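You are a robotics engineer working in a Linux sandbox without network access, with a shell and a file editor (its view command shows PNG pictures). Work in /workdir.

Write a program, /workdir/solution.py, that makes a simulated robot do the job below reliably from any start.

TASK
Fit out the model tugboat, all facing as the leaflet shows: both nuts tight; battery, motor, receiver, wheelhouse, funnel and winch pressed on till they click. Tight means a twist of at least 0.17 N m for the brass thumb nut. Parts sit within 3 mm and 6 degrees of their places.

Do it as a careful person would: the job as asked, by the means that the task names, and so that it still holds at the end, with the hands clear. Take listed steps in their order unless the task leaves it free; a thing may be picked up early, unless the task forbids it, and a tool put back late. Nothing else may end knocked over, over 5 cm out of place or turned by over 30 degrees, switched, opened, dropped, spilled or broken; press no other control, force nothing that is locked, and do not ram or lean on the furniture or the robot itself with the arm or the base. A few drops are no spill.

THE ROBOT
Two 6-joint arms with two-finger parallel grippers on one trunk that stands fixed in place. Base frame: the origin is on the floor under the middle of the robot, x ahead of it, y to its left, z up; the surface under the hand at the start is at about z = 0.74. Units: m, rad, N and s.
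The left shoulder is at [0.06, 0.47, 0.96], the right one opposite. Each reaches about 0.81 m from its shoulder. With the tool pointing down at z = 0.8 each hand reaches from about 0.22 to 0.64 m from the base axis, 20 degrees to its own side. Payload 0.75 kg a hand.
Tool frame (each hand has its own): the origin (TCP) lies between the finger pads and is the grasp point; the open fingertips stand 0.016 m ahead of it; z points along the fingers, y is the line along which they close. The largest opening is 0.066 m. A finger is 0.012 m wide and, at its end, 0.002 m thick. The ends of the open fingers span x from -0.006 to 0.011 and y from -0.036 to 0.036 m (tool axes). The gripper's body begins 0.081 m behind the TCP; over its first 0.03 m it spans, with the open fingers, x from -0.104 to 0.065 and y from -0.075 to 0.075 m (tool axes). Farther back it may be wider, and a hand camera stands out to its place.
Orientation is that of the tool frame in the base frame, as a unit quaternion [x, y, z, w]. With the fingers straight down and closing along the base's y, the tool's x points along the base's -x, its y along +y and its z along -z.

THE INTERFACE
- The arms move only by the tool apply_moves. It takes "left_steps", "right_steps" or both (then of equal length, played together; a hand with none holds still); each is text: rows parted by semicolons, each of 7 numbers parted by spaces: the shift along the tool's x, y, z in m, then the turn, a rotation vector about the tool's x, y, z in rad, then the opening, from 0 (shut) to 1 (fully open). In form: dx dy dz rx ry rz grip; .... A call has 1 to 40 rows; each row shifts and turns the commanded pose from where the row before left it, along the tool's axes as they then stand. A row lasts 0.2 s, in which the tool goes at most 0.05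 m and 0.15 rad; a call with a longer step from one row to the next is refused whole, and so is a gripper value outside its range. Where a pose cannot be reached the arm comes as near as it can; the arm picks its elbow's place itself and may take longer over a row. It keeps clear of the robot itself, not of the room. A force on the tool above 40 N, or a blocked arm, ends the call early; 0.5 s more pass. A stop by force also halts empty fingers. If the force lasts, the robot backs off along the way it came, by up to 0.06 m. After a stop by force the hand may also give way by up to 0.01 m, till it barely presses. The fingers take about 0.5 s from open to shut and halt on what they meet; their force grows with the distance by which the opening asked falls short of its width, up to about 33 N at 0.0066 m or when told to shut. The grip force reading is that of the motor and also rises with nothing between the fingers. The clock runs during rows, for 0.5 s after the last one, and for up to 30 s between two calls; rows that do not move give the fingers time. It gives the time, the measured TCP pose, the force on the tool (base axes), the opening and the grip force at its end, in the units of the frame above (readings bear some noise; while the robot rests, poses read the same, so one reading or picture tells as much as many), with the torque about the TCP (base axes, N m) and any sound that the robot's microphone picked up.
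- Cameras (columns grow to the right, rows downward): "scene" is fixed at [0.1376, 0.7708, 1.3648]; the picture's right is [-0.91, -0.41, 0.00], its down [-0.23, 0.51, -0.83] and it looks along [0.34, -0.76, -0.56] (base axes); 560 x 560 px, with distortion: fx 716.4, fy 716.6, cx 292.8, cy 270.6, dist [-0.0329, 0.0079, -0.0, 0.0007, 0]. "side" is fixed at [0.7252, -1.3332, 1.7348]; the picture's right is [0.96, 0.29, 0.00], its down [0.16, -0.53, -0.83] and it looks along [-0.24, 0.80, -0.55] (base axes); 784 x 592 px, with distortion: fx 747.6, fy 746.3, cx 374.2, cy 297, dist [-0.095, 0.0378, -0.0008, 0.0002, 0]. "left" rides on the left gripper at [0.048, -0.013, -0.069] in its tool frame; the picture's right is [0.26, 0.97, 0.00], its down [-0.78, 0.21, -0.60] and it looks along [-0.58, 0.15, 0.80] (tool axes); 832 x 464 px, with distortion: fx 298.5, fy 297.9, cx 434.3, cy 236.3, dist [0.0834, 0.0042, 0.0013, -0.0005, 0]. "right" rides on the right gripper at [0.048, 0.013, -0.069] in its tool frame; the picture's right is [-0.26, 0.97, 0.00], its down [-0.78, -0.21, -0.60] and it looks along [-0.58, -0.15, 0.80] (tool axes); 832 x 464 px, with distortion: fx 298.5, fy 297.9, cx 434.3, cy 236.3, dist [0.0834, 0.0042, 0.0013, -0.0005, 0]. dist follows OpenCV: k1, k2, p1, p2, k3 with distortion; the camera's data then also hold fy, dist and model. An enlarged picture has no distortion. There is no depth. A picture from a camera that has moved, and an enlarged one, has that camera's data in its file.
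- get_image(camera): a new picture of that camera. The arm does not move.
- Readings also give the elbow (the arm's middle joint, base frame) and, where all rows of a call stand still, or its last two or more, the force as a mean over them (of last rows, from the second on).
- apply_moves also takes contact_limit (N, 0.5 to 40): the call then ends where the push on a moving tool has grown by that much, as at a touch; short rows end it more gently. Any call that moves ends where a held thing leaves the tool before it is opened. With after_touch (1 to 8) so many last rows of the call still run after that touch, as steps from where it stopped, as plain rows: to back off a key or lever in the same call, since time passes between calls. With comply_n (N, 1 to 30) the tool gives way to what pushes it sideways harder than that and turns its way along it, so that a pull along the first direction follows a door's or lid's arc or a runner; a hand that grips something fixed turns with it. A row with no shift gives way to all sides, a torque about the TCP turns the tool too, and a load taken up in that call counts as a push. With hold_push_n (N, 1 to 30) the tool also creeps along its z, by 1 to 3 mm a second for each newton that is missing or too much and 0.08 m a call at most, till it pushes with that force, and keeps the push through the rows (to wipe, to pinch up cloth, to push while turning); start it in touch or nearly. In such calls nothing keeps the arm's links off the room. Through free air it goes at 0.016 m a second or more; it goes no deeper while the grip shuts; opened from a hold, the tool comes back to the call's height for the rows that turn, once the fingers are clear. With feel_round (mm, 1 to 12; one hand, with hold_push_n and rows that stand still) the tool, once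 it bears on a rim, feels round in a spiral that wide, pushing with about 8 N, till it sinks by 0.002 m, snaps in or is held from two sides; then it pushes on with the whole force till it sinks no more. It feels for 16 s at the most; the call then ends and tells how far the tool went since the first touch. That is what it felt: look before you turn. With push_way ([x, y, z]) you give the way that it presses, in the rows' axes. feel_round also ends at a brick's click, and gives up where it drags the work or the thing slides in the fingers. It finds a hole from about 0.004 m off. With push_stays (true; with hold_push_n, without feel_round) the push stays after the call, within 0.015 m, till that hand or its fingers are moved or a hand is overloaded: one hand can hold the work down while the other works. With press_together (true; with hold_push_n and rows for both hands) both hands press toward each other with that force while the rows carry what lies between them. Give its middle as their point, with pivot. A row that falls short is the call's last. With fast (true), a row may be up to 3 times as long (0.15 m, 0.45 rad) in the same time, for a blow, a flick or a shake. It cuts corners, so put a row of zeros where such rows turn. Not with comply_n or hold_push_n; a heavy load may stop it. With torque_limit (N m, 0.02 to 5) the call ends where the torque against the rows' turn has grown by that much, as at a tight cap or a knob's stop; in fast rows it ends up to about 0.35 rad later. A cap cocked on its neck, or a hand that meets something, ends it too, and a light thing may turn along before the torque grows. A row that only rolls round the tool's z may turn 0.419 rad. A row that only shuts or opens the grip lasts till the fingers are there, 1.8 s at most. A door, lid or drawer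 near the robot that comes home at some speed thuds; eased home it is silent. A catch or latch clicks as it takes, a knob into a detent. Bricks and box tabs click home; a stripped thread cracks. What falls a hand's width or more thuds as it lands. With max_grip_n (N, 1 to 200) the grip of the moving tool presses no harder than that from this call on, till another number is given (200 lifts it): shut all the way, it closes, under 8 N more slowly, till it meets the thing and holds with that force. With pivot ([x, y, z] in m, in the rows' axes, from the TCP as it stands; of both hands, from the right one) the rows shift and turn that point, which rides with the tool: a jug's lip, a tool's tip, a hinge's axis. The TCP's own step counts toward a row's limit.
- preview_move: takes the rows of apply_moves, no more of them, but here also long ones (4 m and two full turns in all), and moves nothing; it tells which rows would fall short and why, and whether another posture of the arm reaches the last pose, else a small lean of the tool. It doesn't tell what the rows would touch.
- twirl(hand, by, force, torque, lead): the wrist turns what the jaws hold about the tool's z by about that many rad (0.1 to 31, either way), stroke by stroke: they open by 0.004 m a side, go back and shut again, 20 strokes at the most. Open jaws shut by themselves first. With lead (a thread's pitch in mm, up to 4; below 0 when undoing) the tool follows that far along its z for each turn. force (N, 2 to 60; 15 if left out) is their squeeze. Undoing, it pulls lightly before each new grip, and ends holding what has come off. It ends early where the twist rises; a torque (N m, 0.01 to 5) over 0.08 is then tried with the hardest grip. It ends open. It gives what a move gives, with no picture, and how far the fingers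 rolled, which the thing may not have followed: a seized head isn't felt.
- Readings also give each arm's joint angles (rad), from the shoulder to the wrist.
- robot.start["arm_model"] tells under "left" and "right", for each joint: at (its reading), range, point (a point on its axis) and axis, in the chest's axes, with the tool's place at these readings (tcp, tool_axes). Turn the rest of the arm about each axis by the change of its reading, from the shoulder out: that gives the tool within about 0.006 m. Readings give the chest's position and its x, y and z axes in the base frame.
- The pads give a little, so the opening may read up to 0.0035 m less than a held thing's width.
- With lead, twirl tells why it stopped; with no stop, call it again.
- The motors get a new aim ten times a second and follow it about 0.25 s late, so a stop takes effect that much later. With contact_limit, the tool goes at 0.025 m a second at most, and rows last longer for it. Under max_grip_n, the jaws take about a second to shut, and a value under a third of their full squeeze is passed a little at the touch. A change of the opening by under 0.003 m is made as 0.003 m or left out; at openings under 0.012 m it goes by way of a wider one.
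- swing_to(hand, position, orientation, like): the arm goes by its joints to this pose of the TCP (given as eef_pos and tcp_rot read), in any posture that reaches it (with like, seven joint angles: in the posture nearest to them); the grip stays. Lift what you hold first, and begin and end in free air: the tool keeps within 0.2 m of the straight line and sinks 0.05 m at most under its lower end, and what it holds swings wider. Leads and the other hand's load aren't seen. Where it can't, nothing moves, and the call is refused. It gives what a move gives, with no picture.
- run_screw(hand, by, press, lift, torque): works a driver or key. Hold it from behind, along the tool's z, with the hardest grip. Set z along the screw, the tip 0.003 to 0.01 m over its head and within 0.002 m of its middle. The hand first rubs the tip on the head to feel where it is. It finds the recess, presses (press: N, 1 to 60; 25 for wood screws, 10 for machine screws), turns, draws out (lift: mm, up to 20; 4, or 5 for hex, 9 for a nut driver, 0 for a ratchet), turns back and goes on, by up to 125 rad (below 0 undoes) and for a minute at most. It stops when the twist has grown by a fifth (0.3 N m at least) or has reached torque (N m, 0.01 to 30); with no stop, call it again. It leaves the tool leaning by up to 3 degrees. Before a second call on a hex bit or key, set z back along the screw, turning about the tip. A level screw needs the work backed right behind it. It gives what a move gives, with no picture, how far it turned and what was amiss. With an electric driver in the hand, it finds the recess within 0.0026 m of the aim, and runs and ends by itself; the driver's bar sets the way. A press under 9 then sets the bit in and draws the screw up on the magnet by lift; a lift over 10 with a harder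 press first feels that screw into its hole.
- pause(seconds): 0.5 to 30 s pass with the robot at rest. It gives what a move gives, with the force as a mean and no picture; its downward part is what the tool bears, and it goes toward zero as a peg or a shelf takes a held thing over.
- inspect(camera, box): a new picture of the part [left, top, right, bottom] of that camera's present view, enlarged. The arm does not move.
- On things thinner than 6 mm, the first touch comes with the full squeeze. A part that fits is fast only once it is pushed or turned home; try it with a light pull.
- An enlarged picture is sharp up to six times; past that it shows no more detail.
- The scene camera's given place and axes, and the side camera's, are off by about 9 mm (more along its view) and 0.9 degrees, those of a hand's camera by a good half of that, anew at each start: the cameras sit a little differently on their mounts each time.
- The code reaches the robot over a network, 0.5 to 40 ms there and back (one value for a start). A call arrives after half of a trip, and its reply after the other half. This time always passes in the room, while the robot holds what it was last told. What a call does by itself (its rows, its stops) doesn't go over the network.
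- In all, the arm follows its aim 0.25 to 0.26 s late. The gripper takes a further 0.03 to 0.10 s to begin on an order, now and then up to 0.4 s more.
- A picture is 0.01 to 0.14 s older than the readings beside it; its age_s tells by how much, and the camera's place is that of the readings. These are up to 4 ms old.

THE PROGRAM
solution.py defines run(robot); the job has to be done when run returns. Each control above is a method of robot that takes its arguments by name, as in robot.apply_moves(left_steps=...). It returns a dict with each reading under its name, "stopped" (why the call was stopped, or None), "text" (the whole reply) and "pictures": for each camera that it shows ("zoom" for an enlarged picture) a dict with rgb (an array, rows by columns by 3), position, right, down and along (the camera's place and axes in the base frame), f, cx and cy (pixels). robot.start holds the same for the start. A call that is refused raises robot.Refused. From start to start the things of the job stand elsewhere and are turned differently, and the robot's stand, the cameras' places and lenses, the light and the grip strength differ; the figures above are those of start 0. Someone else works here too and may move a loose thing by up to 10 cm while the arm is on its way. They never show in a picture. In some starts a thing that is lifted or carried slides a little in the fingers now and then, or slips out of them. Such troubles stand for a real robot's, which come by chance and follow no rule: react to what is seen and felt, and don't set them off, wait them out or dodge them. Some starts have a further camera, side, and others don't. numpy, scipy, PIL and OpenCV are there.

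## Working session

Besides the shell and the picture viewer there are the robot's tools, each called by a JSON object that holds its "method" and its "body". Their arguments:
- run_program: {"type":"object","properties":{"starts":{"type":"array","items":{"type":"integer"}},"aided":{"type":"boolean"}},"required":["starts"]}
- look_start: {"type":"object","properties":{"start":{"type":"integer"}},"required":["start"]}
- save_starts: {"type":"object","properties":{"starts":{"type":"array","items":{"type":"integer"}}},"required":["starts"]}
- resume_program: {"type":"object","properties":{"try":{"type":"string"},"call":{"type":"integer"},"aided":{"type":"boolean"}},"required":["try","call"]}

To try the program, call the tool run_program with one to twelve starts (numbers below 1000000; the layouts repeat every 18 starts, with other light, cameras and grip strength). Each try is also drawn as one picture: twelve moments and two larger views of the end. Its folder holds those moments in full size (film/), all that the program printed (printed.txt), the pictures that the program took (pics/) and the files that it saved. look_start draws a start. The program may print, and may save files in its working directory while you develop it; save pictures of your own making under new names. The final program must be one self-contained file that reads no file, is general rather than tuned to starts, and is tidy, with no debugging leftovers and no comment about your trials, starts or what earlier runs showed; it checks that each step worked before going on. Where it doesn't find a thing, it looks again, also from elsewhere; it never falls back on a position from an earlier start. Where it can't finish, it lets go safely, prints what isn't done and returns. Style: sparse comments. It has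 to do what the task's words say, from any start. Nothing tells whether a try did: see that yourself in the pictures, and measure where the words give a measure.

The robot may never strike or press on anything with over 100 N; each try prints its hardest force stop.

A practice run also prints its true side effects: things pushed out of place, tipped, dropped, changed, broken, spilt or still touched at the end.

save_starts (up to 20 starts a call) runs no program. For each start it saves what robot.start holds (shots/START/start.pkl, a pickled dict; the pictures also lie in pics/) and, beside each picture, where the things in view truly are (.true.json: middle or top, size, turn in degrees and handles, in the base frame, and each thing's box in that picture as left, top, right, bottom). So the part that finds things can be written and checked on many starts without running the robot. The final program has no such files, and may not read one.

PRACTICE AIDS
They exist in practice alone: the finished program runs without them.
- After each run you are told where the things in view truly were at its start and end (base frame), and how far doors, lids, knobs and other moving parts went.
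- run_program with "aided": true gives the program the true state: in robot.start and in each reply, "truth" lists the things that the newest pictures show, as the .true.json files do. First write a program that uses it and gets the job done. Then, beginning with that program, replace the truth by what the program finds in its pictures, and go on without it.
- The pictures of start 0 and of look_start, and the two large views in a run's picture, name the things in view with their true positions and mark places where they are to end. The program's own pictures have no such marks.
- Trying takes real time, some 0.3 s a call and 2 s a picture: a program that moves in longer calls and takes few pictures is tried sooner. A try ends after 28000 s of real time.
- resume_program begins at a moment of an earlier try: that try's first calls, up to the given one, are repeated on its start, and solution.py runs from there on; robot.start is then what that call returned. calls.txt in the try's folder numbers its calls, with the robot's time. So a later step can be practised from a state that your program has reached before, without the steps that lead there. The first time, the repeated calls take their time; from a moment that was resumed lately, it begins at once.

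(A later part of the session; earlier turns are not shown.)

View /workdir/v/a.png

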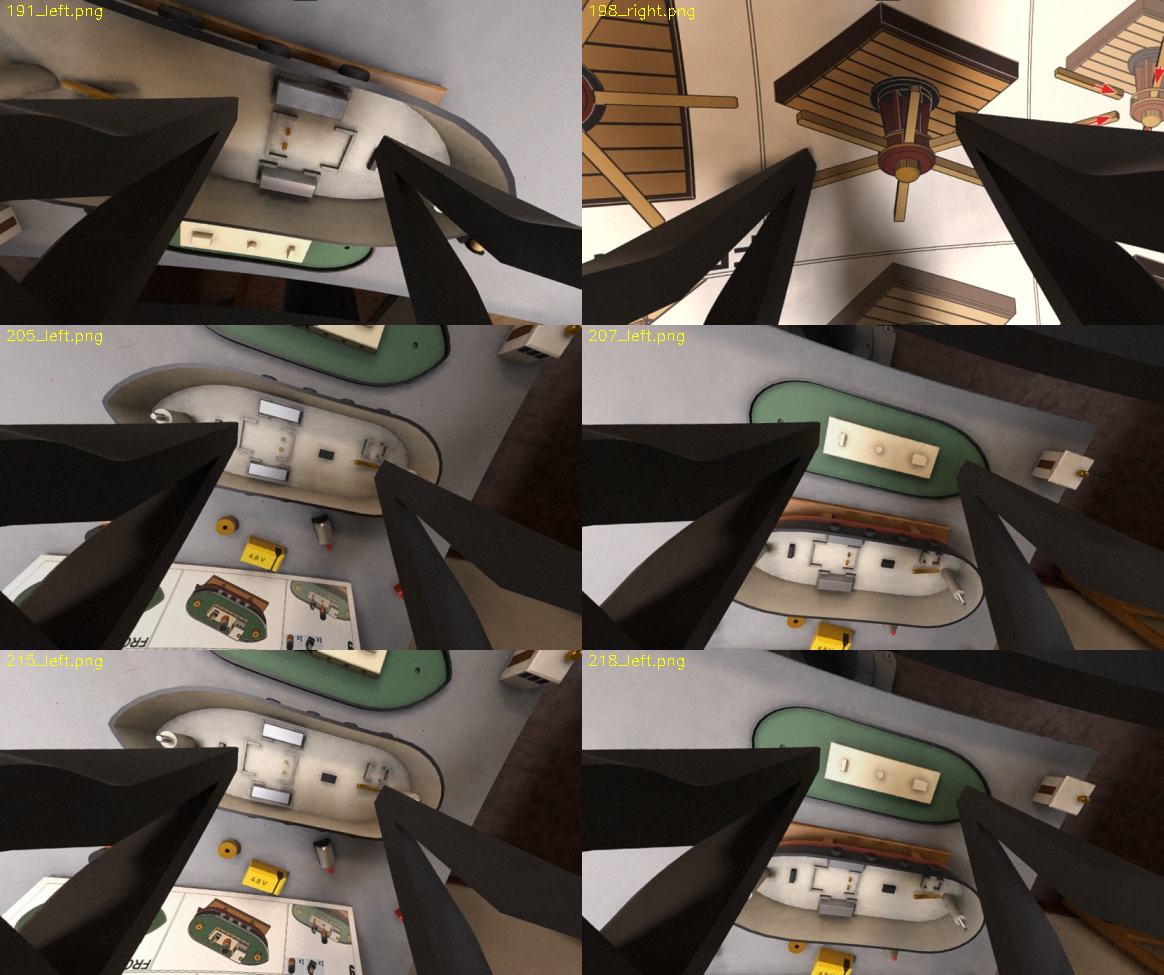

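View /workdir/runs/048_start106/film.png

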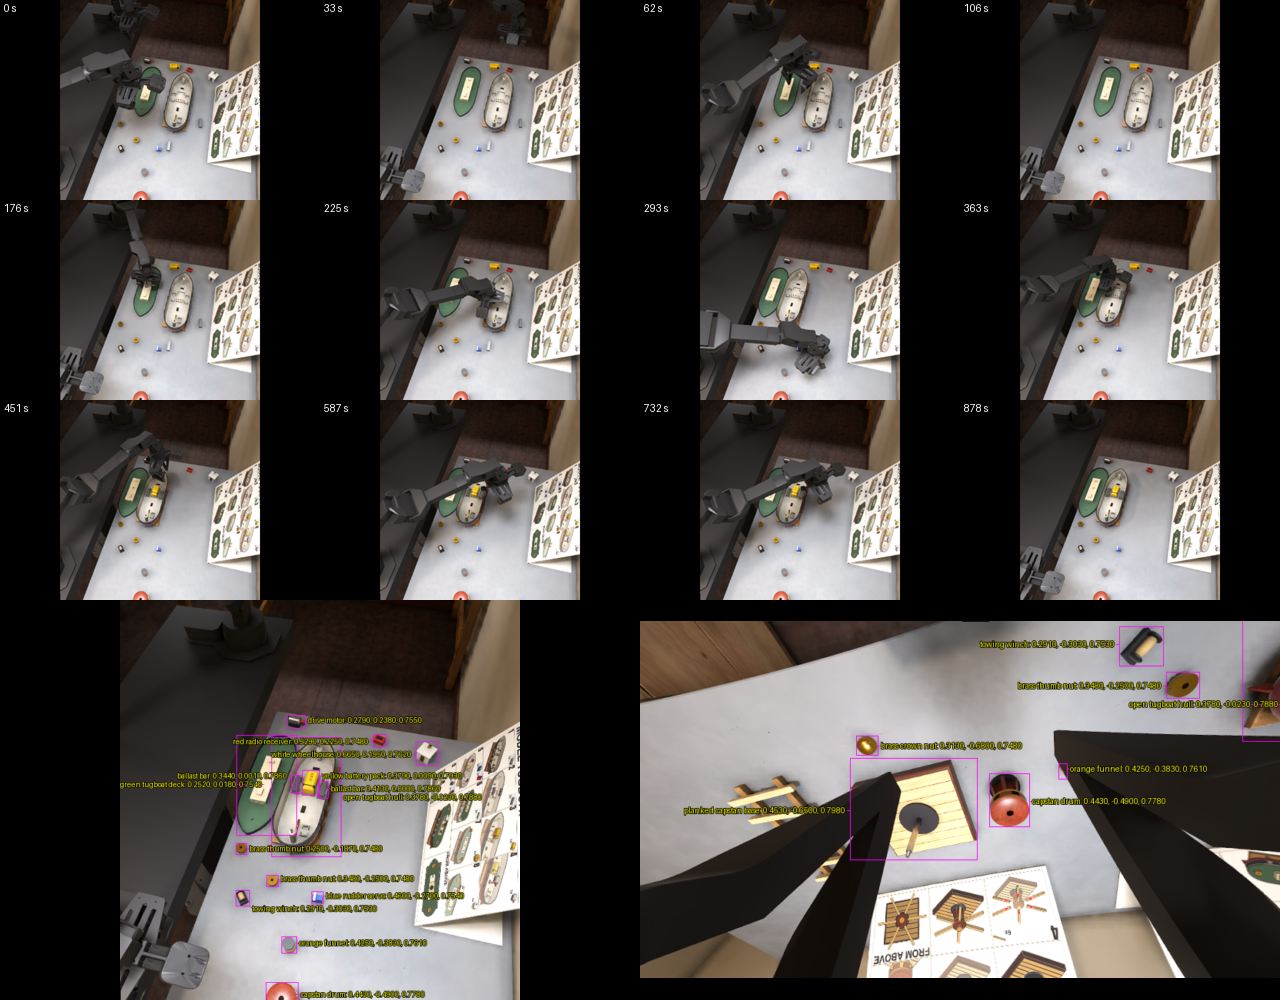

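```bash
cd /workdir; cat src/k_scene.py src/i_find.py src/ia_recognise.py
```

```text
# ---------------------------------------------------------------- what is known of the table

SURVEY = ((0.28, 0.1, 1.0, 0, 15), (0.3, 0.12, 0.98, -70, 10), (0.3, 0.0, 1.0, 0, 0), (0.42, 0.1, 1.0, -60, 10),
          (0.45, 0.1, 0.98, 60, 0), (0.5, 0.15, 1.0, 0, 20), (0.52, 0.2, 0.98, -90, 0), (0.52, 0.3, 1.0, 0, 15),
          (0.4, 0.3, 1.0, 0, 20), (0.3, 0.3, 1.0, 0, 10))
STILL = spread(1, 1, 1, 0.1, 0.1, 0.3)
LYING = spread(2.5, 2.5, 0.5, 0.3, 0.3, 4)
PERCHED = spread(3, 3, 4, 10, 10, 6)


class Scene:
    busy = attempt = None

    def __init__(self, robot):
        self.robot = robot
        self.arms = [Arm(robot, side) for side in ('left', 'right')]
        self.sightings, self.things = [], []

    def others(self, thing=None):
        return [other for other in self.things if other is not thing and not other.lost]

    def park(self, arm):
        arm.travel(upright((0.27, np.sign(arm.chain.shoulder[1]) * 0.5, 1.02)))

    def use(self, arm):
        if arm is not self.busy:
            self.park(self.arms[arm is self.arms[0]])
            self.busy = arm

    def learn(self, view, place, found):
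        self.sightings.append(Sighting(view.arm.calibration, view.q, place, found))
        adjust([arm.calibration for arm in self.arms], self.sightings)

    def survey(self):
        views = []
        for arm in self.arms:
            self.use(arm)
            side = np.sign(arm.chain.shoulder[1])
            for x, y, z, yaw, pitch in SURVEY:
                arm.travel(upright((x, side * y, z), side * yaw * DEG, pitch * DEG))
                views.append(arm.picture())
        return views

    def search(self, kind, pattern, views, height, foot=0.0):
        best = None
        for T in match(pattern, views, height, foot, keep=4):
            view = max(views, key=lambda v: visible(v, apply(T, kind.model.points[::10]))[1].sum())
            found = settle(kind.model, [view], inv(camera(view)) @ T, doubt(view, T, spread(3, 3, 1, 0.1, 0.1, 2)),
                           own_fingers(view))
            if best is None or found.support + found.lengthwise > best[0].support + best[0].lengthwise:
                best = found, view, T
        return best

    def confirm(self, kind, place, view):
        found = settle(kind.model, [view], inv(camera(view)) @ place.T, doubt(view, place.T, STILL), own_fingers(view))
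        if found.support > 0.35 and found.count > 40:
            self.learn(view, place, found)

    def calibrate(self, views):
        """Finds the deck and the hull, and from them where the hands and their cameras truly are."""
        P, deck = plan_grid(0.01), None

        def green(view):
            tone, weight = flatten(view, P)
            return weight.any() and ((greenness(tone, weight) > 0.5) * weight).sum()

        for arm in self.arms:
            own = sorted((v for v in views if v.arm is arm), key=green, reverse=True)
            self.learn(own[0], None, find_fingers(own))
            found, view, T = self.search(DECK, DECK_PATTERN, own[:1], PLATE_Z * MM)
            deck = deck or Place(T)
            self.learn(view, deck, found)
            for view in own[1:]:
                self.confirm(DECK, deck, view)
        found, best, T = self.search(HULL, HULL_PATTERN, views, RIM_Z * MM)
        hull = Place(T)
        self.learn(best, hull, found)
        for view in views:
            if view is not best:
                self.confirm(HULL, hull, view)
        self.hull, self.deck = Thing(HULL, hull.T), Thing(DECK, deck.T)
        self.hull.seat = np.eye(4)
        self.things += [self.hull, self.deck]

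    def look_at(self, spot, earlier=(), enlarged=False):
        """A steep, clear view of a spot, from elsewhere than the earlier ones."""
        options = []
        for arm in self.arms:
            mount = arm.calibration.mount
            for yaw, pitch in itertools.product(range(0, 360, 20), range(-50, 21, 10)):
                T = upright((0, 0, 0), yaw * DEG, pitch * DEG)
                eye, sight = apply(T, mount[:3, 3]), T[:3, :3] @ mount[:3, :3] @ (0, -0.2, 1)
                T[:3, 3] = spot - eye + sight * (TRAVEL + eye[2] - spot[2]) / sight[2]
                eye += T[:3, 3]
                if arm.chain.allows(T):
                    back = inv(self.hull.T)
                    hidden = np.isfinite(HULL.model.entry(apply(back, eye), apply(back, spot[None]), 0.02)[0][0])
                    used = sum(np.exp(-norm(camera(view)[:3, 3] - eye) / 0.06) for view in earlier)
                    steep = -sight[2] / norm(sight)
                    options.append((steep - 0.3 * hidden - 0.3 * used + 0.03 * (arm is self.busy), arm, T))
        if not options:
            raise Trouble('a place is out of sight')
        _, arm, T = max(options, key=lambda o: o[0])
        self.use(arm)
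        arm.opening = FULL_OPEN
        arm.travel(T)
        view = arm.picture()
        if enlarged:
            middle = np.clip(visible(view, spot[None])[0][0], view.size / 6, view.size * 5 / 6)
            view = arm.picture([*(middle - view.size / 6), *(middle + view.size / 6)])
        view.spot = spot
        find_ground(view, self.others())
        return view

    def look_behind_hull(self, views):
        spots = [p for p in apply(self.hull.T, level(inset(OUTLINE, -45), 5) * MM) if p[0] > self.hull.T[0, 3] + 0.07]
        for _ in range(3):
            seen = sum(worth(view, np.array(spots), self.things)[1] for view in views)
            if seen.min() < 1.5:
                views.append(self.look_at(spots[seen.argmin()], views))

    def find_parts(self, views):
        """Finds every small part; doubtful ones get a closer look."""
        for view in views:
            find_ground(view, self.things)
        self.look_behind_hull(views)
        table = Table(views, self.things)
        found = recognise(views, table.spots, table, self.things)
        for _ in range(6):
            doubts = [rival for kind in SMALL for rival in self.doubtful(kind, found, views[len(SURVEY) * 2:])]
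            if not doubts:
                break
            spot = doubts[0][:3, 3]
            log('doubt', np.round(spot, 3))
            views.append(self.look_at(spot, views))
            found = [f for f in found if norm(f[2][:3, 3] - spot) > 0.04]
            found += recognise(views, table.spots[norm(table.spots - spot) < 0.03], table, self.things)
            found.sort(key=lambda f: -f[0])
        log('found', ' '.join(f'{kind.name[:3]}{score * 100:.0f}' for score, kind, _ in found))
        for kind in SMALL:
            self.things += [Thing(kind, T) for _, other, T in found if other is kind][:len(kind.seats)]
        self.table = Table(views, self.things)
        for kind in SMALL:
            for _ in range(len(kind.seats) - sum(thing.kind is kind for thing in self.things)):
                self.things.append(Thing(kind, shift(0.12, 0, 0) @ self.hull.T))
                self.things[-1].lost = True

    @staticmethod
    def doubtful(kind, found, looks):
        """Poses of the last part of a kind and of its rival, if it is close and they have had no look yet."""
        pair = [f for f in found if f[1] is kind][len(kind.seats) - 1:][:2]
        if len(pair) < 2 or pair[0][0] > pair[1][0] + 0.07:
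            return []
        return [T for _, _, T in pair if all(norm(look.spot - T[:3, 3]) > 0.03 for look in looks)]

    def in_sight(self, view, thing, T=None):
        """All that may hide a thing from the view, in the camera's axes."""
        back, spot = inv(camera(view)), (thing.T if T is None else T)[:2, 3]
        near = [other for other in self.others(thing)
                if norm(other.T[:2, 3] - spot) < other.kind.radius + thing.kind.radius + 0.13]
        return [(other.model, back @ other.T) for other in near] + own_fingers(view)

    def locate(self, view, thing, cov):
        due = inv(camera(view)) @ thing.T
        found = settle(thing.model, [view], due, doubt(view, thing.T, cov), self.in_sight(view, thing))
        log('locate', thing.kind.name, round(found.support, 2), round(found.lengthwise, 2), found.count, fm(gap(thing.T, camera(view) @ found.T)))
        return found

    def ground(self, P, thing):
        """The points P, moved up or down to the table, the deck or the boat."""
        P, eye = level(P[:, :2], TABLE), P.mean(0) + UP * 100
        under = [other for other in self.others(thing) if other.kind is DECK or other.seat is not None]
        shares = [other.model.entry(apply(inv(other.T), eye), apply(inv(other.T), P))[0] for other in under]
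        share = np.min([np.ones(len(P)), *shares], 0)
        return P + (1 - share[:, None]) * (eye - P)

    def seek(self, thing, views, spots, count):
        """The likeliest pose of a small part near the spots, and how well it shows."""
        kind, others, results = thing.kind, self.others(thing), [(0.0, thing.T)]
        rests = [k for k in range(len(kind.rests)) if (kind, k) != (BAR, ON_SIDE)] if thing.fallen else [thing.rest]
        guesses = guess_poses(kind, rests, views, self.ground(spots, thing), others, count)
        if not thing.lost:
            guesses.append(thing.settled())
        for rest, T in guesses:
            model, scores = kind.resting[rest], []
            for view in sorted(views, key=lambda view: worth(view, apply(T, model.points), others)[1].mean())[-2:]:
                around, cov = self.in_sight(view, thing, T), LYING if T[2, 3] < TABLE + 4 * MM else PERCHED
                found = settle(model, [view], inv(camera(view)) @ T, doubt(view, T, cov), around)
                scores.append(found.support / 2 + resemblance(view, model, found.T, kind.size + 7 * MM, around))
            T = camera(view) @ found.T @ kind.rests[rest]
            known = not thing.lost and kind.unlike(T, thing.T) < 1
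            doubts = sum(norm(spot - apply(T, kind.middle)) < 0.025 for spot in thing.missed)
            results.append((np.mean(scores) - 0.1 * doubts + 0.02 * (rest == 0) + 0.06 * known, T))
        log('seek', kind.name, ' '.join('%.2f/%.0f' % (s, np.arccos(min(T[2, 2], 1)) / DEG) for s, T in sorted(results, key=lambda r: -r[0])[:5]))
        return max(results, key=lambda result: result[0])



# ---------------------------------------------------------------- finding things

def camera(view):
    calibration = view.arm.calibration
    return calibration.tool(view.q) @ calibration.mount


def own_fingers(view):
    return [(fingers(round(view.width, 4)), inv(view.arm.calibration.mount))]


def doubt(view, T, cov):
    """Covariance, in its own axes, of the pose in which the view should show a thing at T."""
    calibration = view.arm.calibration
    J = adjoint(inv(T) @ camera(view))
    slopes = calibration.slopes(view.q)
    return J @ (slopes @ calibration.cov @ slopes.T + SHAKE) @ J.T + cov


def visible(view, P):
    """Where the view shows the points P, and which of them it shows clear of the fingers."""
    if not hasattr(view, 'hidden'):
        uv = np.stack(np.meshgrid(*(np.arange(0, n + 6, 6) for n in view.size)), -1)
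        hit = cast(own_fingers(view), view.rays(uv))[3].reshape(uv.shape[:2]) >= 0
        view.hidden = cv2.dilate(hit.astype(np.float32), np.ones((3, 3)))
    X = apply(inv(camera(view)), P)
    uv = view.project(X)
    return uv, view.inside(uv) & (X[..., 2] > 0.02) & (sample(view.hidden, uv / 6) < 0.1)


def plan_grid(step):
    x, y = np.arange(0.12, 0.9, step), np.arange(-0.8, 0.8, step)
    return np.stack(np.meshgrid(x, y, TABLE, indexing='ij'), -1)[:, :, 0]


def flatten(view, P):
    """The view's tones at the points P of a level plane, and the weight that each deserves."""
    uv, shown = visible(view, P)
    sight = camera(view)[:3, 3] - P
    steep = sight[..., 2] / norm(sight)
    return sample(view.blurred(0.8), uv), shown * (steep > 0.45) * steep ** 4


def greenness(tone, weight):
    green = tone @ np.array([-0.5, 1, -0.5], np.float32)
    return np.clip((green - np.median(green[weight > 0])) / 0.08 - 1, -0.3, 1)


def contrast(tone, weight):
    light = tone.mean(2)
    return np.clip(light - cv2.GaussianBlur(light, (0, 0), 4), -0.3, 0.3)


DECK_PATTERN = greenness, [(inset(OUTLINE, -15), -1), (OUTLINE, 1), (box(-75, 69, -22, 22, 0, 0)[[0, 2, 6, 4], :2], -1)]
HULL_PATTERN = contrast, [(inset(OUTLINE, -2), -1), (inset(OUTLINE, 4.3), 1), (inset(OUTLINE, 11), 0)]


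def match(pattern, views, height, foot=0.0, keep=6):
    """Likely poses of a boat-shaped thing whose pattern lies at a height over its foot."""
    feature, shapes = pattern
    step, half = 3 * MM, 64
    P = plan_grid(step) + UP * (foot + height)
    total, weights = 0, 1e-3
    for view in views:
        tone, weight = flatten(view, P)
        if weight.any():
            total, weights = total + feature(tone, weight) * weight, weights + weight
    image = np.pad(np.broadcast_to(total / weights, P.shape[:2]).astype(np.float32), half)
    found = []
    for yaw in np.arange(0, 360, 3) * DEG:
        template = np.zeros((2 * half + 1, 2 * half + 1), np.uint8) + 128
        for outline, value in shapes:
            corners = outline @ rot(UP * yaw)[:2, :2].T * MM / step + half
            cv2.fillPoly(template, [np.int32(np.round(corners[:, ::-1] * 16))], 128 + 100 * value, cv2.LINE_AA, 4)
        score = cv2.matchTemplate(image, template.astype(np.float32) - 128, cv2.TM_CCORR)
        at = np.unravel_index(score.argmax(), score.shape)
        found.append((score[at], flat(P[at] - UP * height, yaw)))
    peaks = [f for i, f in enumerate(found) if f[0] >= max(found[i - 1][0], found[(i + 1) % len(found)][0])]
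    return [T for _, T in sorted(peaks, key=lambda f: -f[0])[:keep]]


def settle(model, views, T, cov, others=()):
    """Fits a model near the pose T (camera's axes), searching as widely as the covariance calls for."""
    view = views[0]
    points = model.points[::len(model.points) // 40 + 1]
    sigmas = np.linalg.cholesky(cov + 1e-12 * np.eye(6)).T
    uv = view.project(apply(T, points))
    near = view.inside(uv, -50)
    if not near.any():
        return Fit(T, np.zeros((6, 6)))
    moves = np.array([view.project(apply(nudge(T, d), points[near])) - uv[near] for d in sigmas])
    radius = 2.5 * np.sqrt((moves ** 2).sum((0, 2)).mean())
    starts = [T]
    if radius > 10:
        turn = np.sqrt(np.trace(cov[3:, 3:]))
        turns = np.arange(-int(min(2 * turn, 0.25) / 0.05), int(min(2 * turn, 0.25) / 0.05) + 1) * 0.05
        starts += [S for _, S in slide(model, view, T, min(radius, 90), others, turns, sigma=2.5 if radius < 30 else 4)]
    reaches = (6, 4, 3) if radius < 6 else (10, 6, 3) if radius < 30 else (20, 12, 6, 3)
    fits = [fit(model, views, S, cov * 4, others, reaches, prior=T) for S in starts]
    stiffness = np.linalg.inv(cov * 4)
    return max(fits, key=lambda f: f.support * np.sqrt(f.count) / (1 + gap(T, f.T) @ stiffness @ gap(T, f.T) / 40))


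def find_fingers(views):
    """Fits the fingers to the mean of one hand's views, in which all else blurs away."""
    view = copy.copy(views[0])
    view.rgb = np.uint8(np.mean([v.rgb for v in views], 0))
    model, mount = fingers(round(view.width, 4)), view.arm.calibration.nominal
    cov = adjoint(mount) @ spread(7, 7, 7, 0.8, 0.8, 0.8) @ adjoint(mount).T
    starts = [S for d in itertools.product((-5, 5), (-5, 5), (-13, -5, 3, 11))
              for _, S in slide(model, view, inv(mount @ shift(*np.multiply(d, MM))), 60, sigma=4, keep=1)]
    fits = (fit(model, [view], pose(mount[:3, :3].T, S[:3, 3]), cov, (), (20, 12, 6, 3, 3), inv(mount)) for S in starts)
    return max(fits, key=lambda found: found.support)



# ---------------------------------------------------------------- telling the loose parts apart

CELL, DOT, SKETCH, BEARINGS = 3 * MM, 2 * MM, 21, 36


def unhidden(view, P, things):
    uv, shown = visible(view, P)
    for thing in things:
        back = inv(thing.T)
        shown[shown] = thing.model.entry(apply(back, camera(view)[:3, 3]), apply(back, P[shown]), 7 * MM)[0] > 1
    return uv, shown


def worth(view, P, things):
    """How good a look the view has at the points P."""
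    uv, shown = unhidden(view, P, things)
    sight = camera(view)[:3, 3] - P
    steep = sight[..., 2] / norm(sight)
    return uv, shown * (steep > 0.45) * steep ** 2 * 0.3 / np.maximum(norm(sight), 0.2)


def oddness(tone):
    light = tone.mean(-1)
    return np.hypot(norm(tone - light[..., None]) / 0.13, light / np.where(light > 0, 0.4, 0.6))


def find_ground(view, things):
    """Gives the view its tones relative to the bare table's, and how unlike bare table each pixel is."""
    P = plan_grid(0.01)
    uv, shown = unhidden(view, P[(P[..., 0] > 0.22) & (P[..., 0] < 0.66) & (np.abs(P[..., 1]) < 0.38)], things)
    tone, edges = view.blurred(1.0), norm(view.field(0))
    ground = np.median(sample(tone, uv[shown]), 0) if shown.sum() > 20 else np.log(np.add(TABLE_GREY, 24))
    small, busy = (cv2.resize(a, None, fx=0.125, fy=0.125, interpolation=cv2.INTER_AREA) for a in (tone, edges))
    for _ in range(3):
        weight = np.float32((busy < 0.1) & (oddness(small - ground) < 0.7))[..., None] + 1e-4
        ground = (cv2.GaussianBlur(weight * small + 1e-3 * ground, (0, 0), 6)
                  / (cv2.GaussianBlur(weight, (0, 0), 6)[..., None] + 1e-3))
    view.relative = tone - cv2.resize(np.float32(ground), tuple(view.size))
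    odd = np.minimum(np.maximum(oddness(view.relative) ** 2, 3 * edges), 1)
    view.clutter = cv2.morphologyEx(np.float32(odd), cv2.MORPH_CLOSE, np.ones((9, 9)))


def clutter_map(views, things):
    """The share of the views in which each cell of the table is not bare, and how well the cell is seen."""
    total, weights = 0, 0
    for view in views:
        uv, weight = worth(view, plan_grid(CELL) + UP * 4 * MM, things)
        total, weights = total + weight * sample(view.clutter, uv), weights + weight
    return (total + 1e-3) / (weights + 1e-3), weights


def disc(diameter):
    return cv2.getStructuringElement(cv2.MORPH_ELLIPSE, (int(diameter / CELL) | 1,) * 2)


def broad(mask, diameter):
    return cv2.morphologyEx(np.uint8(mask), cv2.MORPH_OPEN, disc(diameter)) > 0


def distance(mask):
    """From each cell to the mask's edge; below 0 inside."""
    outside, inside = (cv2.distanceTransform(np.uint8(part), cv2.DIST_L2, 5) for part in (~mask, mask))
    return (outside - inside) * CELL


def clearance(things, P):
    return np.min([thing.model.room(apply(inv(thing.T), P)) for thing in things], 0)


class Table:
    """The table top, and what else than the known things stands on it."""

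    LOW, SLOPE = 0.085, 1.8

    def __init__(self, views, things):
        P = plan_grid(CELL)
        share, weight = clutter_map(views, things)
        known = clearance(things, P + UP * 2 * MM) < 12 * MM
        labels = cv2.connectedComponents(np.uint8(~broad(share > 0.6, 0.014) | known), connectivity=4)[1]
        bare = labels == np.bincount(labels[known]).argmax()
        top = np.zeros(bare.shape, np.uint8)
        rectangle = cv2.minAreaRect(cv2.findNonZero(np.uint8(broad(bare, 0.03))))
        cv2.fillConvexPoly(top, np.int32(cv2.boxPoints(rectangle)), 1)
        self.corner = P[0, 0, :2]
        self.edge = -distance(top > 0)
        apart = (distance(known) > 0.035) & (self.edge > 0.045)
        loose = clearance([thing for thing in things if thing.kind in SMALL] + things[:1], P + UP * 2 * MM) < 0.024
        self.other = distance(broad(~bare & ~known & ~loose & (top > 0), 0.075) | broad(~bare & apart, 0.03))
        self.spots = P[(self.edge > 0) & broad((share > 0.65) & (weight > 0.02), 0.015) & ~known
                       & ~broad((share > 0.6) & ~known, 0.12)]
        self.bare = np.float32((share < 0.55) | known)

    def at(self, grid, P):
        return sample(grid, ((P[..., :2] - self.corner) / CELL)[..., ::-1])

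    def room(self, P):
        """Level distance from the other things, which are taken to be the taller the broader they are."""
        height = P[..., 2] - TABLE
        return self.at(self.other, P) + (height > self.LOW) * height / self.SLOPE


def screen(middle, sight, half):
    """A square of dots facing along the sight, and its axes."""
    right = np.cross(UP, sight) / norm(np.cross(UP, sight))
    axes = np.array([np.cross(sight, right), right])
    return middle + (np.indices((2 * half + 1,) * 2).transpose(1, 2, 0) - half) @ axes * DOT, axes


def traits(tone):
    """Hue, lightness and edges of a small picture, each kept within bounds."""
    tone = cv2.GaussianBlur(np.float32(tone), (0, 0), 0.6)
    hue = tone[..., :3] @ np.array([[0.7, -0.4], [0, 0.8], [-0.7, -0.4]])
    light = tone[..., :3].mean(2)
    gx, gy = np.gradient(tone, axis=(0, 1))
    xx, yy, xy = (gx * gx).sum(2), (gy * gy).sum(2), (gx * gy).sum(2)
    edges = np.dstack([xx - yy, 2 * xy]) / (xx + yy + 0.09 ** 2)[..., None]
    return np.float32(np.dstack([hue / np.hypot(norm(hue), 0.3)[..., None], 0.6 * light / np.hypot(light, 0.6), edges]))


@functools.lru_cache(60)
def sketches(model, slope, far):
    """The traits of a model seen from each bearing at a slope, and the dots that tell of it."""
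    looks, windows = [], []
    for bearing in np.arange(BEARINGS) * 2 * np.pi / BEARINGS:
        sight = rot(UP * bearing) @ [np.cos(slope), 0, np.sin(slope)]
        dots = screen(UP * 15 * MM, sight, SKETCH)[0]
        t, face = (a.reshape(dots.shape[:2]) for a in model.entry(UP * 15 * MM + far * sight, dots.reshape(-1, 3)))
        hit = np.isfinite(t)
        tone = model.tones[face] - np.log(np.add(TABLE_GREY, 24))
        looks.append(traits(np.dstack([tone, np.full(hit.shape, 0.4)]) * hit[..., None]))
        windows.append(cv2.dilate(np.float32(hit), cv2.getStructuringElement(cv2.MORPH_ELLIPSE, (9, 9))))
    looks, windows = np.array(looks), np.array(windows)
    return looks.reshape(BEARINGS, -1), (looks ** 2).sum(3).reshape(BEARINGS, -1), windows.reshape(BEARINGS, -1)


def likeness(models, views, spots, things):
    """For spots close together: how much each model, at each yaw, looks like what the views show."""
    middle = spots.mean(0) + UP * 15 * MM
    near = middle + box(-12, 12, -12, 12, -12, 0) * MM
    ranked = sorted(((worth(view, near, things)[1].mean(), i) for i, view in enumerate(views)), reverse=True)
    total, weights = np.zeros((len(spots), len(models), BEARINGS)), 0.03
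    for weight, i in ranked[:5]:
        if weight <= 0.2 * ranked[0][0]:
            break
        sight = camera(views[i])[:3, 3] - middle
        dots, axes = screen(middle, sight / norm(sight), SKETCH + 12)
        uv, shown = unhidden(views[i], dots - sight / norm(sight) * 5 * MM, things)
        seen = traits(sample(views[i].relative, visible(views[i], dots)[0])) * shown[..., None]
        corners = np.round((spots - spots.mean(0)) @ axes.T / DOT).astype(int).clip(-12, 12) + 12
        seen, power, shown = (np.array([a[r:r + 2 * SKETCH + 1, c:c + 2 * SKETCH + 1].ravel() for r, c in corners])
                              for a in (seen, (seen ** 2).sum(2), np.float32(shown)))
        slope = min(round(np.arcsin(sight[2] / norm(sight)) / DEG / 10) * 10, 88) * DEG
        order = (round(np.arctan2(sight[1], sight[0]) / (2 * np.pi) * BEARINGS) - np.arange(BEARINGS)) % BEARINGS
        for k, model in enumerate(models):
            looks, powers, windows = sketches(model, slope, 0.3 if norm(sight) > 0.19 else 0.12)
            due = shown @ powers.T
            share = weight * (due / powers.sum(1)) ** 2
            alike = seen @ looks.T / np.sqrt((due + 1) * (power @ windows.T + 0.15 * due + 1))
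            total[:, k] += (share * alike)[:, order]
            weights = weights + np.eye(len(models))[k][:, None] * share[:, None, order]
    return total / weights


def has_bore(views, T, things):
    """Tells a thumb nut from a domed one by the dark hole in its top."""
    centres = apply(T, level(np.indices((7, 7)).reshape(2, -1).T - 3, 16) * MM)
    total, weights = 0, 1e-3
    for view in views:
        uv, weight = worth(view, centres, things)
        if weight.min() > 0:
            light = view.relative.mean(2)
            around = sample(light, visible(view, centres[:, None] + circle(0, 7 * MM, n=10))[0])
            total += weight.mean() * np.clip((around.min(1) - sample(light, uv)).max(), 0, 0.4)
            weights += weight.mean()
    return total / weights > 0.2


def tiles(spots):
    cells = (spots - spots.min(0, initial=9)) // (0.0331, 0.0331, 0.012)
    labels = np.unique(cells, axis=0, return_inverse=True)[1].ravel()
    return [spots[labels == label] for label in set(labels)]


def recognise(views, spots, table, things):
    """What stands at the spots, the likeliest first: (likeness, kind, pose)."""
    guesses, found = [], []
    for group in tiles(spots):
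        score = likeness([kind.model for kind in SMALL], views, group, things)
        for k, kind in enumerate(SMALL):
            spot, yaw = np.unravel_index(score[:, k].argmax(), score[:, k].shape)
            bare = table.at(table.bare, group[spot] + circle(0, kind.radius + 18 * MM)).mean()
            T = flat(group[spot], yaw * 2 * np.pi / BEARINGS)
            guesses.append((score[spot, k, yaw] - 0.15 * (1 - bare), kind, T))
    for score, kind, T in sorted(guesses, key=lambda guess: -guess[0]):
        apart = (norm((T - S)[:2, 3]) > 0.7 * (kind.radius + other.radius) + 4 * MM for _, other, S in found)
        if score > 0.25 and all(apart):
            found.append((score, kind, T))
    return [(score, kind, T) for score, kind, T in found if kind is not NUT or has_bore(views, T, things)]


def guess_poses(kind, rests, views, spots, things, count):
    """The likeliest distinct ways for a part to lie at one of the spots, in one of the given rests:
    (rest, level pose) pairs."""
    guesses, kept = [], []
    for group in tiles(spots):
        score = likeness([kind.resting[rest] for rest in rests], views, group, things)
        best = score.max(0)
        for k, yaw in np.argwhere((best >= np.roll(best, 1, 1)) & (best > np.roll(best, -1, 1)) & (best > 0.12)):
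            guesses.append((best[k, yaw], rests[k], flat(group[score[:, k, yaw].argmax()], yaw * 2 * np.pi / BEARINGS)))
    for _, rest, T in sorted(guesses, key=lambda guess: -guess[0]):
        if len(kept) < count and all(kind.unlike(T @ kind.rests[rest], S @ kind.rests[other]) > 1 for other, S in kept):
            kept.append((rest, T))
    return kept


def resemblance(view, model, T, size, others):
    """How far the view differs from one of the others alone in the way that a model at T would make it differ.
    Poses are in the camera's axes; the last of the others is the fingers."""
    middle = apply(T, (model.low.min(0) + model.high.max(0)) / 2)
    ticks = np.linspace(-size, size, 61)
    X = middle + np.stack(np.meshgrid(ticks, ticks), -1) @ np.linalg.svd(middle[None])[2][1:]
    _, tone, _, index = cast([(model, T), *others], X.reshape(-1, 3))
    behind = cast(others, X.reshape(-1, 3))[1]
    uv, index, grey = view.project(X), index.reshape(X.shape[:2]), np.log(np.add(TABLE_GREY, 24))
    hidden = cv2.dilate(np.uint8(index == len(others)), np.ones((5, 5))) > 0
    window = (norm(X - middle) < size) & view.inside(uv) & ~hidden
    bare = traits(behind.reshape(X.shape) - grey)
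    due = (traits(np.dstack([tone.reshape(X.shape) - grey, 0.3 * (index == 0)])) - bare)[window]
    seen = (traits(sample(view.relative, uv)) - bare)[window]
    return (due * seen).sum() / np.sqrt(((due ** 2).sum() + 3) * ((seen ** 2).sum() + 3))
```

```bash
cd /workdir; ls -t dev | head -50; cat dev/lib.py; cat dev/t20.py; for f in t21 t22; do echo "--- $f"; cat dev/$f.py; done; ls runs | sed 's/_start.*//' | sort | uniq -c | tr '\n' ' '
```

```text
t25.py
e1.py
t24.py
t23.py
t22.py
t21.py
__pycache__
harness.py
t20.py
t8.py
full.py
t10.py
drops.py
s1.py
lay.py
d12.py
d11.py
d10.py
d9.py
r1.py
f4.py
f3.py
f2.py
f1.py
ed.py
d8.py
t9.py
d7.py
lib.py
d6.py
d4.py
d3.py
d5.py
d2.py
d1.py
exp.py
t7.py
t6.py
t5.py
t2.py
t4.py
partfit.py
t3.py
deckfit.py
t1.py
kfit.py
hullfit.py
hf2.py
fingerfit.py
sfm.py
import os; os.environ.setdefault("OPENBLAS_NUM_THREADS","1")
import glob,pickle,sys,time
for _f in sorted(glob.glob('/workdir/src/[a-y]*_*.py')): exec(compile(open(_f).read(),_f,'exec'),globals())
from plot import panel,grid
def overlay(view,items,others=(),pitch=3,sc=1):
    im=cv2.resize(view.rgb[:,:,::-1].copy(),None,fx=sc,fy=sc,interpolation=cv2.INTER_CUBIC)
    for k,(m,T) in enumerate(items):
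        if not len(m.ends): continue
        o=Outline(m,view,T,list(others)+[x for j,x in enumerate(items) if j!=k],pitch=pitch)
        for u in (o.place(T)[0]+0.5)*sc-0.5:
            cv2.circle(im,(int(u[0]*16),int(u[1]*16)),8,[(0,255,0),(255,0,255),(0,255,255),(255,255,0)][k%4],-1,cv2.LINE_AA,4)
    return im
def lab(im,t):
    cv2.putText(im,str(t),(5,15),0,0.5,(0,0,0),3); cv2.putText(im,str(t),(5,15),0,0.5,(0,255,255)); return im
def fm(d): return np.round(np.asarray(d)/[MM,MM,MM,DEG,DEG,DEG],2)
np.set_printoptions(suppress=True,linewidth=200)
def readT(r,h): return pose(Rotation.from_quat(r[h+'_tcp_rot']).as_matrix(),r[h+'_eef_pos'])
def param_fit(build,p0,shots,sig=None,reaches=(6,4,3,3,2,2),cov=None,fixed=(),quiet=False):
    """shots: dicts with views, T (model in camera), optional args, prior, cov, others."""
    p=dict(p0); keys=[k for k in p if k not in fixed]; sig=sig or {}
    def pts(p,a):
        b=build(p,*a); return np.vstack([*(x for x,_ in b[0]),*b[1]])*MM
    for it,reach in enumerate(reaches):
        cache={}; data=[]
        for si,s in enumerate(shots):
            for v,a in zip(s['views'],s.get('args',[()]*99)):
                if a not in cache:
                    V=pts(p,a); cache[a]=Model(*build(p,*a)),np.stack([(pts({**p,k:p[k]+0.01},a)-V)/0.01 for k in keys],-1)
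                m,dV=cache[a]
                o=Outline(m,v,s['T'],s.get('others',()),pitch=5)
                if len(o.P)<4: continue
                uv,n=o.place(s['T']); g=o.slopes(s['T'],uv,n)
                e=m.ends[o.edge]; dP=dV[e[:,1]]*(1-o.t)[:,None,None]+dV[e[:,0]]*o.t[:,None,None]
                data.append((si,np.c_[np.einsum('na,nak->nk',g,dP),g,np.cross(o.P,g)],*o.measure(uv,n,reach)))
        K=len(keys); N=K+6*len(shots); d=np.zeros(N)
        for sg in np.geomspace(reach*.7,max(reach*.25,.8),5):
            A=np.zeros((N,N)); b=np.zeros(N); sup=[]
            for si,J,of,st in data:
                ix=np.r_[:K,K+6*si:K+6*si+6]; r,w=associate(of,st,J@d[ix],sg); sup.append(w.mean()); shots[si]['support']=w.mean(); w=w/(8*sg*sg)
                A[np.ix_(ix,ix)]+=(J.T*w)@J; b[ix]+=(J.T*w)@r
            for i,k in enumerate(keys):
                A[i,i]+=1/sig.get(k,1.5)**2; b[i]-=(p[k]+d[i]-p0[k])/sig.get(k,1.5)**2
            for si,s in enumerate(shots):
                ix=np.r_[K+6*si:K+6*si+6]; S=np.linalg.inv(s.get('cov',cov if cov is not None else spread(10,10,10,3,3,3))); A[np.ix_(ix,ix)]+=S
                b[ix]-=S@(d[ix]+(gap(s['prior'],s['T']) if 'prior' in s else 0))
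            d+=np.linalg.solve(A,b)
        for i,k in enumerate(keys): p[k]+=d[i]
        for si,s in enumerate(shots): s['T']=nudge(s['T'],d[K+6*si:K+6*si+6])
    sd=np.sqrt(np.diag(np.linalg.inv(A)))
    if not quiet: print('support %.3f'%np.mean(sup),', '.join('%s=%.2f'%(k,p[k])+('(%.1f)'%sd[i] if sd[i]>.25 else '') for i,k in enumerate(keys)))
    return p
LOGF=[None]
def log(*a):
    t=' '.join(str(x) for x in a)
    if LOGF[0] is None: print(t)
    else: LOGF[0].write(t+'\n'); LOGF[0].flush()
def show(job,view,name,things=None,sc=1.5):
    if LOGF[0] is None: return
    back=inv(camera(view)); items=[(t.model,back@t.T) for t in (things or job.things) if t.kind.name!='other']
    cv2.imwrite(f'o{job.robot.n:03d}_{name}.jpg',overlay(view,items,own_fingers(view),sc=sc,pitch=4))
CHECK=[lambda *a:None]
def checkpoint(*a): CHECK[0](*a)
from harness import *
from PIL import Image
def views_of(run):
    calls=[l.split() for l in open(f'{run}/calls.txt')]
    ns=[int(c[0]) for c in calls if c[-1] in('get_image','inspect')]
    fs=sorted((f for f in glob.glob(f'{run}/pics/*.png') if not os.path.basename(f).startswith('000')),key=lambda f:int(os.path.basename(f).split('_')[0]))
    return dict(zip(ns,fs))
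def mkview(job,f,width=.04):
    d=json.load(open(f[:-3]+'json')); d['rgb']=np.array(Image.open(f).convert('RGB')); v=View(d)
    arm=job.arms['right' in f]; v.arm=arm; v.width=width; v.q=arm.chain.angles(v.given@inv(arm.calibration.nominal)); return v
if __name__=='__main__':
  lib.LOGF[0]=open('/dev/null','w'); rng=np.random.default_rng(0); R=[]
  for run in sorted(glob.glob('/workdir/runs/043_start*')):
    V=views_of(run)
    for f in sorted(glob.glob(run+'/done_*.pkl')):
        n=int(f.split('_')[-1][:-4]); job=load(f); k=max(c for c in V if c<=n)
        if 'zoom' in V[k]: continue
        v=mkview(job,V[k]); base=job.hull if job.deck.seat is None else job.deck
        T0=job.hull.T.copy(); g=job.locate(v,base,NUDGED); s=f'{run[-7:]} {n:4d} {base.kind.name} {g.support:.2f}/{g.lengthwise:.2f} |'; R.append((base is job.hull,0,g.support,g.lengthwise))
        for d in (-.07,-.04,.04,.07):
            job.move_boat(T0@shift(d,rng.normal()*.004,0)); h=job.locate(v,base,NUDGED); e=norm(gap(g.T,h.T)[:3])
            s+=f' {h.support:.2f}/{h.lengthwise:.2f}'+('*' if e<.003 else ' '); R.append((base is job.hull,1+(e<.003),h.support,h.lengthwise))
        print(s,flush=True)
  R=np.array(R); np.save('/tmp/R.npy',R)
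--- t21
from t20 import *
lib.LOGF[0]=None
for run in sorted(glob.glob('/workdir/runs/045_start*'))+['/workdir/runs/043_start20']:
    V=views_of(run); ns=sorted(int(f.split('_')[-1][:-4]) for f in glob.glob(run+'/done_*.pkl'))
    for n in ns:
        job=load(f'{run}/done_{n}.pkl')
        if job.deck.done: break
    k=max(c for c in V if c<=n); v=mkview(job,V[k],.066); T0=job.hull.T.copy()
    for d in ((0,0,0),(.006,.003,0),(0,0,-.007)):
        job.move_boat(T0@shift(*d)); print(run[-2:],job.inspect_deck(v),end=' ')
--- t22
from t20 import *
import re
ims=[]
for run in sorted(glob.glob('/workdir/runs/045_start*'))+sorted(glob.glob('/workdir/runs/043_start*')):
    k=int(run.split('start')[1]); L=None
    for f in glob.glob(f'/workdir/shots/{k%18}/pics/*.true.json'):
        for t in json.load(open(f))['things']:
            if 'leaflet' in t['name']: L=t
    if L is None: print(k,'none'); continue
    job=load(run+'/found.pkl'); V=views_of(run); best=None
    c=np.array(L['centre']); 
    for n,f in V.items():
        if 'zoom' in f: continue
        v=mkview(job,f); X=apply(inv(camera(v)),c); uv=v.project(X)
        if X[2]>0.05 and v.inside(uv,70):
            d=camera(v)[:3,3]-c; s=(-d[0]*.8+d[2]*.6)/norm(d)**3
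            if best is None or s>best[0]: best=s,v,uv,X
    if best is None: print(k,'unseen',L); continue
    _,v,uv,X=best; r=int(0.15*298/X[2]); im=cv2.copyMakeBorder(v.rgb[:,:,::-1],r,r,r,r,0)[int(uv[1]):int(uv[1])+2*r,int(uv[0]):int(uv[0])+2*r]
    ims.append(lab(cv2.resize(im,(380,380),interpolation=cv2.INTER_CUBIC),k))
print(len(ims),L); ims+=[ims[0]*0]*(-len(ims)%4)
cv2.imwrite('/workdir/v/a.png',np.vstack([np.hstack(ims[i:i+4]) for i in range(0,len(ims),4)]))
      1 002       1 003       1 004       1 005       1 006       4 007       3 008       1 009       1 010       1 011       1 012       1 013       1 014       1 015       1 016       1 017       9 018      11 019       3 020       1 021       1 022       1 023       4 024       1 025       1 026       1 027       1 028       1 029       1 030       1 031       1 032       1 033       1 034       4 035       1 036       1 037       4 038       1 039       1 040       6 041      12 042       8 043       8 044       8 045       8 046       1 047       8 048 
```

```bash
cd /workdir; cat dev/t10.py; for f in f1 f2 f3 f4; do echo "--- $f"; cat dev/$f.py; done; ls runs/041* runs/042* -d; ls shots
```

```text
from t8 import *
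rng=np.random.default_rng(int(sys.argv[1]))
for k in map(int,sys.argv[2:]):
  for kind in (WINCH,NUT):
    row=[]
    for r in range(1,len(kind.rests)):
        job=load(f'v/found{k}.pkl'); job.hull.seat=np.eye(4); out=[]; mock(job,out); job.make_room(job.deck); job.make_room(job.deck)
        if KINDS.index(kind)>KINDS.index(DECK): job.deck.seat=DECK.seats[0]; job.move_boat(job.hull.T)
        for t in job.things:
            if t.kind in SMALL and KINDS.index(t.kind)<KINDS.index(kind): t.seat=t.kind.seats[0]; job.move_boat(job.hull.T)
        t=job.choose(kind,kind.seats[0]); out.clear()
        for _ in range(200):
            p=np.array([rng.uniform(.25,.56),rng.uniform(-.3,.3),TABLE])
            if job.planner(t).spare((p+circle(UP*.002,kind.size))[None])[0]>.008: break
        t.T=flat(p,rng.uniform(0,7))@kind.rests[r]; t.fallen=not(kind is BAR and r==ON_SIDE); T1=time.time(); n=0; res='ok'
        while t.tumbled and n<7:
            try: job.advance(t,kind.seats[0]); n+=1
            except Stuck:
                t.give+=1.5; res='give'
                if t.give>3: res='STUCK'; break
        row.append('%d:%s%d(%.0fs)'%(np.degrees(np.arccos(kind.rests[r][2,2])),res,n,time.time()-T1)+('@%.2f,%.2f'%tuple(p[:2]) if res=='STUCK' else ''))
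    print(k,kind.name,' '.join(row),flush=True)
--- f1
from harness import *
# finger views of every boot
out={}
for k in range(18):
    f=[f for f in sorted(glob.glob(f'runs/01[89]_start{k}/boot.pkl'))]
    if not f: print('none',k); continue
    job=load(f[-1]); 
    V=getattr(job,'views',None)
    if V is None: print('noviews',k); continue
    for a in job.arms:
        own=[v for v in V if v.arm is a]
        S=np.array([v.rgb for v in own])
        v=copy.copy(own[0]); v.arm=None
        for n in ('hidden',): v.__dict__.pop(n,None)
        v.rgb=np.uint8(np.exp(np.log(S+24.).mean(0))-24); v.p80=np.uint8(np.percentile(S,70,axis=0)); v.nominal=a.calibration.nominal; v.x=a.calibration.x.copy(); v.single=S[::4].copy()
        out[k,a.side]=v; print(k,a.side,len(own),[round(o.width,4) for o in own[:2]],fm(a.calibration.x[9:]))
pickle.dump(out,open('v/fviews.pkl','wb'))
--- f2
from harness import *
F=pickle.load(open('v/fviews.pkl','rb')); ims=[]
for key in [(5,'right'),(10,'left'),(6,'right'),(14,'right')]:
    v=F[key]; m=fingers(round(v.width,4)); v.rgb=np.uint8(255*(v.rgb/255.)**.55)
    ims.append(lab(overlay(v,[(m,inv(nudge(v.nominal,v.x[9:])))],pitch=8),key)[120:])
cv2.imwrite('v/a.png',grid(ims,2))
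--- f3
from harness import *
F=pickle.load(open('v/fviews.pkl','rb')); ims=[]; R={}
cov=spread(5,5,5,.6,.6,.6)
for key,v in F.items():
    m=fingers(round(v.width,4)); T0=inv(v.nominal); A=adjoint(v.nominal); C=A@cov@A.T; t0=time.time()
    fits=[]
    for d in box(-5,5,-5,5,-6,6)*MM:
        S=inv(nudge(v.nominal,np.r_[d,0,0,0]))
        for _,S in slide(m,v,S,60,sigma=4,keep=1):
            fits.append(fit(m,[v],pose(T0[:3,:3],S[:3,3]),C*2,(),(20,12,6,3,3),prior=T0))
    fits.sort(key=lambda f:-f.support); b=fits[0]; R[key]=b
    same=[norm(gap(inv(b.T),inv(f.T))[:3])<.001 for f in fits]
    print(key,round(b.support,2),b.count,sum(same),'next',[round(f.support,2) for f,s in zip(fits,same) if not s][:2],fm(gap(v.nominal,inv(b.T))),'diff tip',np.round((apply(nudge(v.nominal,v.x[9:])@b.T,TIP)-TIP)/MM,1),round(time.time()-t0,1))
pickle.dump(R,open('v/ffits.pkl','wb'))
--- f4
from harness import *
R=pickle.load(open('v/ffits.pkl','rb'))
for k in (5,10,16,14,4):
    job=load(sorted(glob.glob(f'runs/01[89]_start{k}/boot.pkl'))[-1])
    for a in job.arms:
        f=find_fingers([v for v in job.views if v.arm is a]); print(k,a.side,round(f.support,2),np.round((apply(inv(R[k,a.side].T)@f.T,TIP)-TIP)/MM,1))
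runs/041_start3
runs/041_start4
runs/041_start5
runs/041_start6
runs/041_start7
runs/041_start8
runs/042_start18
runs/042_start19
runs/042_start20
runs/042_start21
runs/042_start22
runs/042_start23
runs/042_start24
runs/042_start25
runs/042_start26
runs/042_start27
runs/042_start28
runs/042_start29
0
1
10
11
12
13
14
15
16
17
2
3
4
5
6
7
8
9
```

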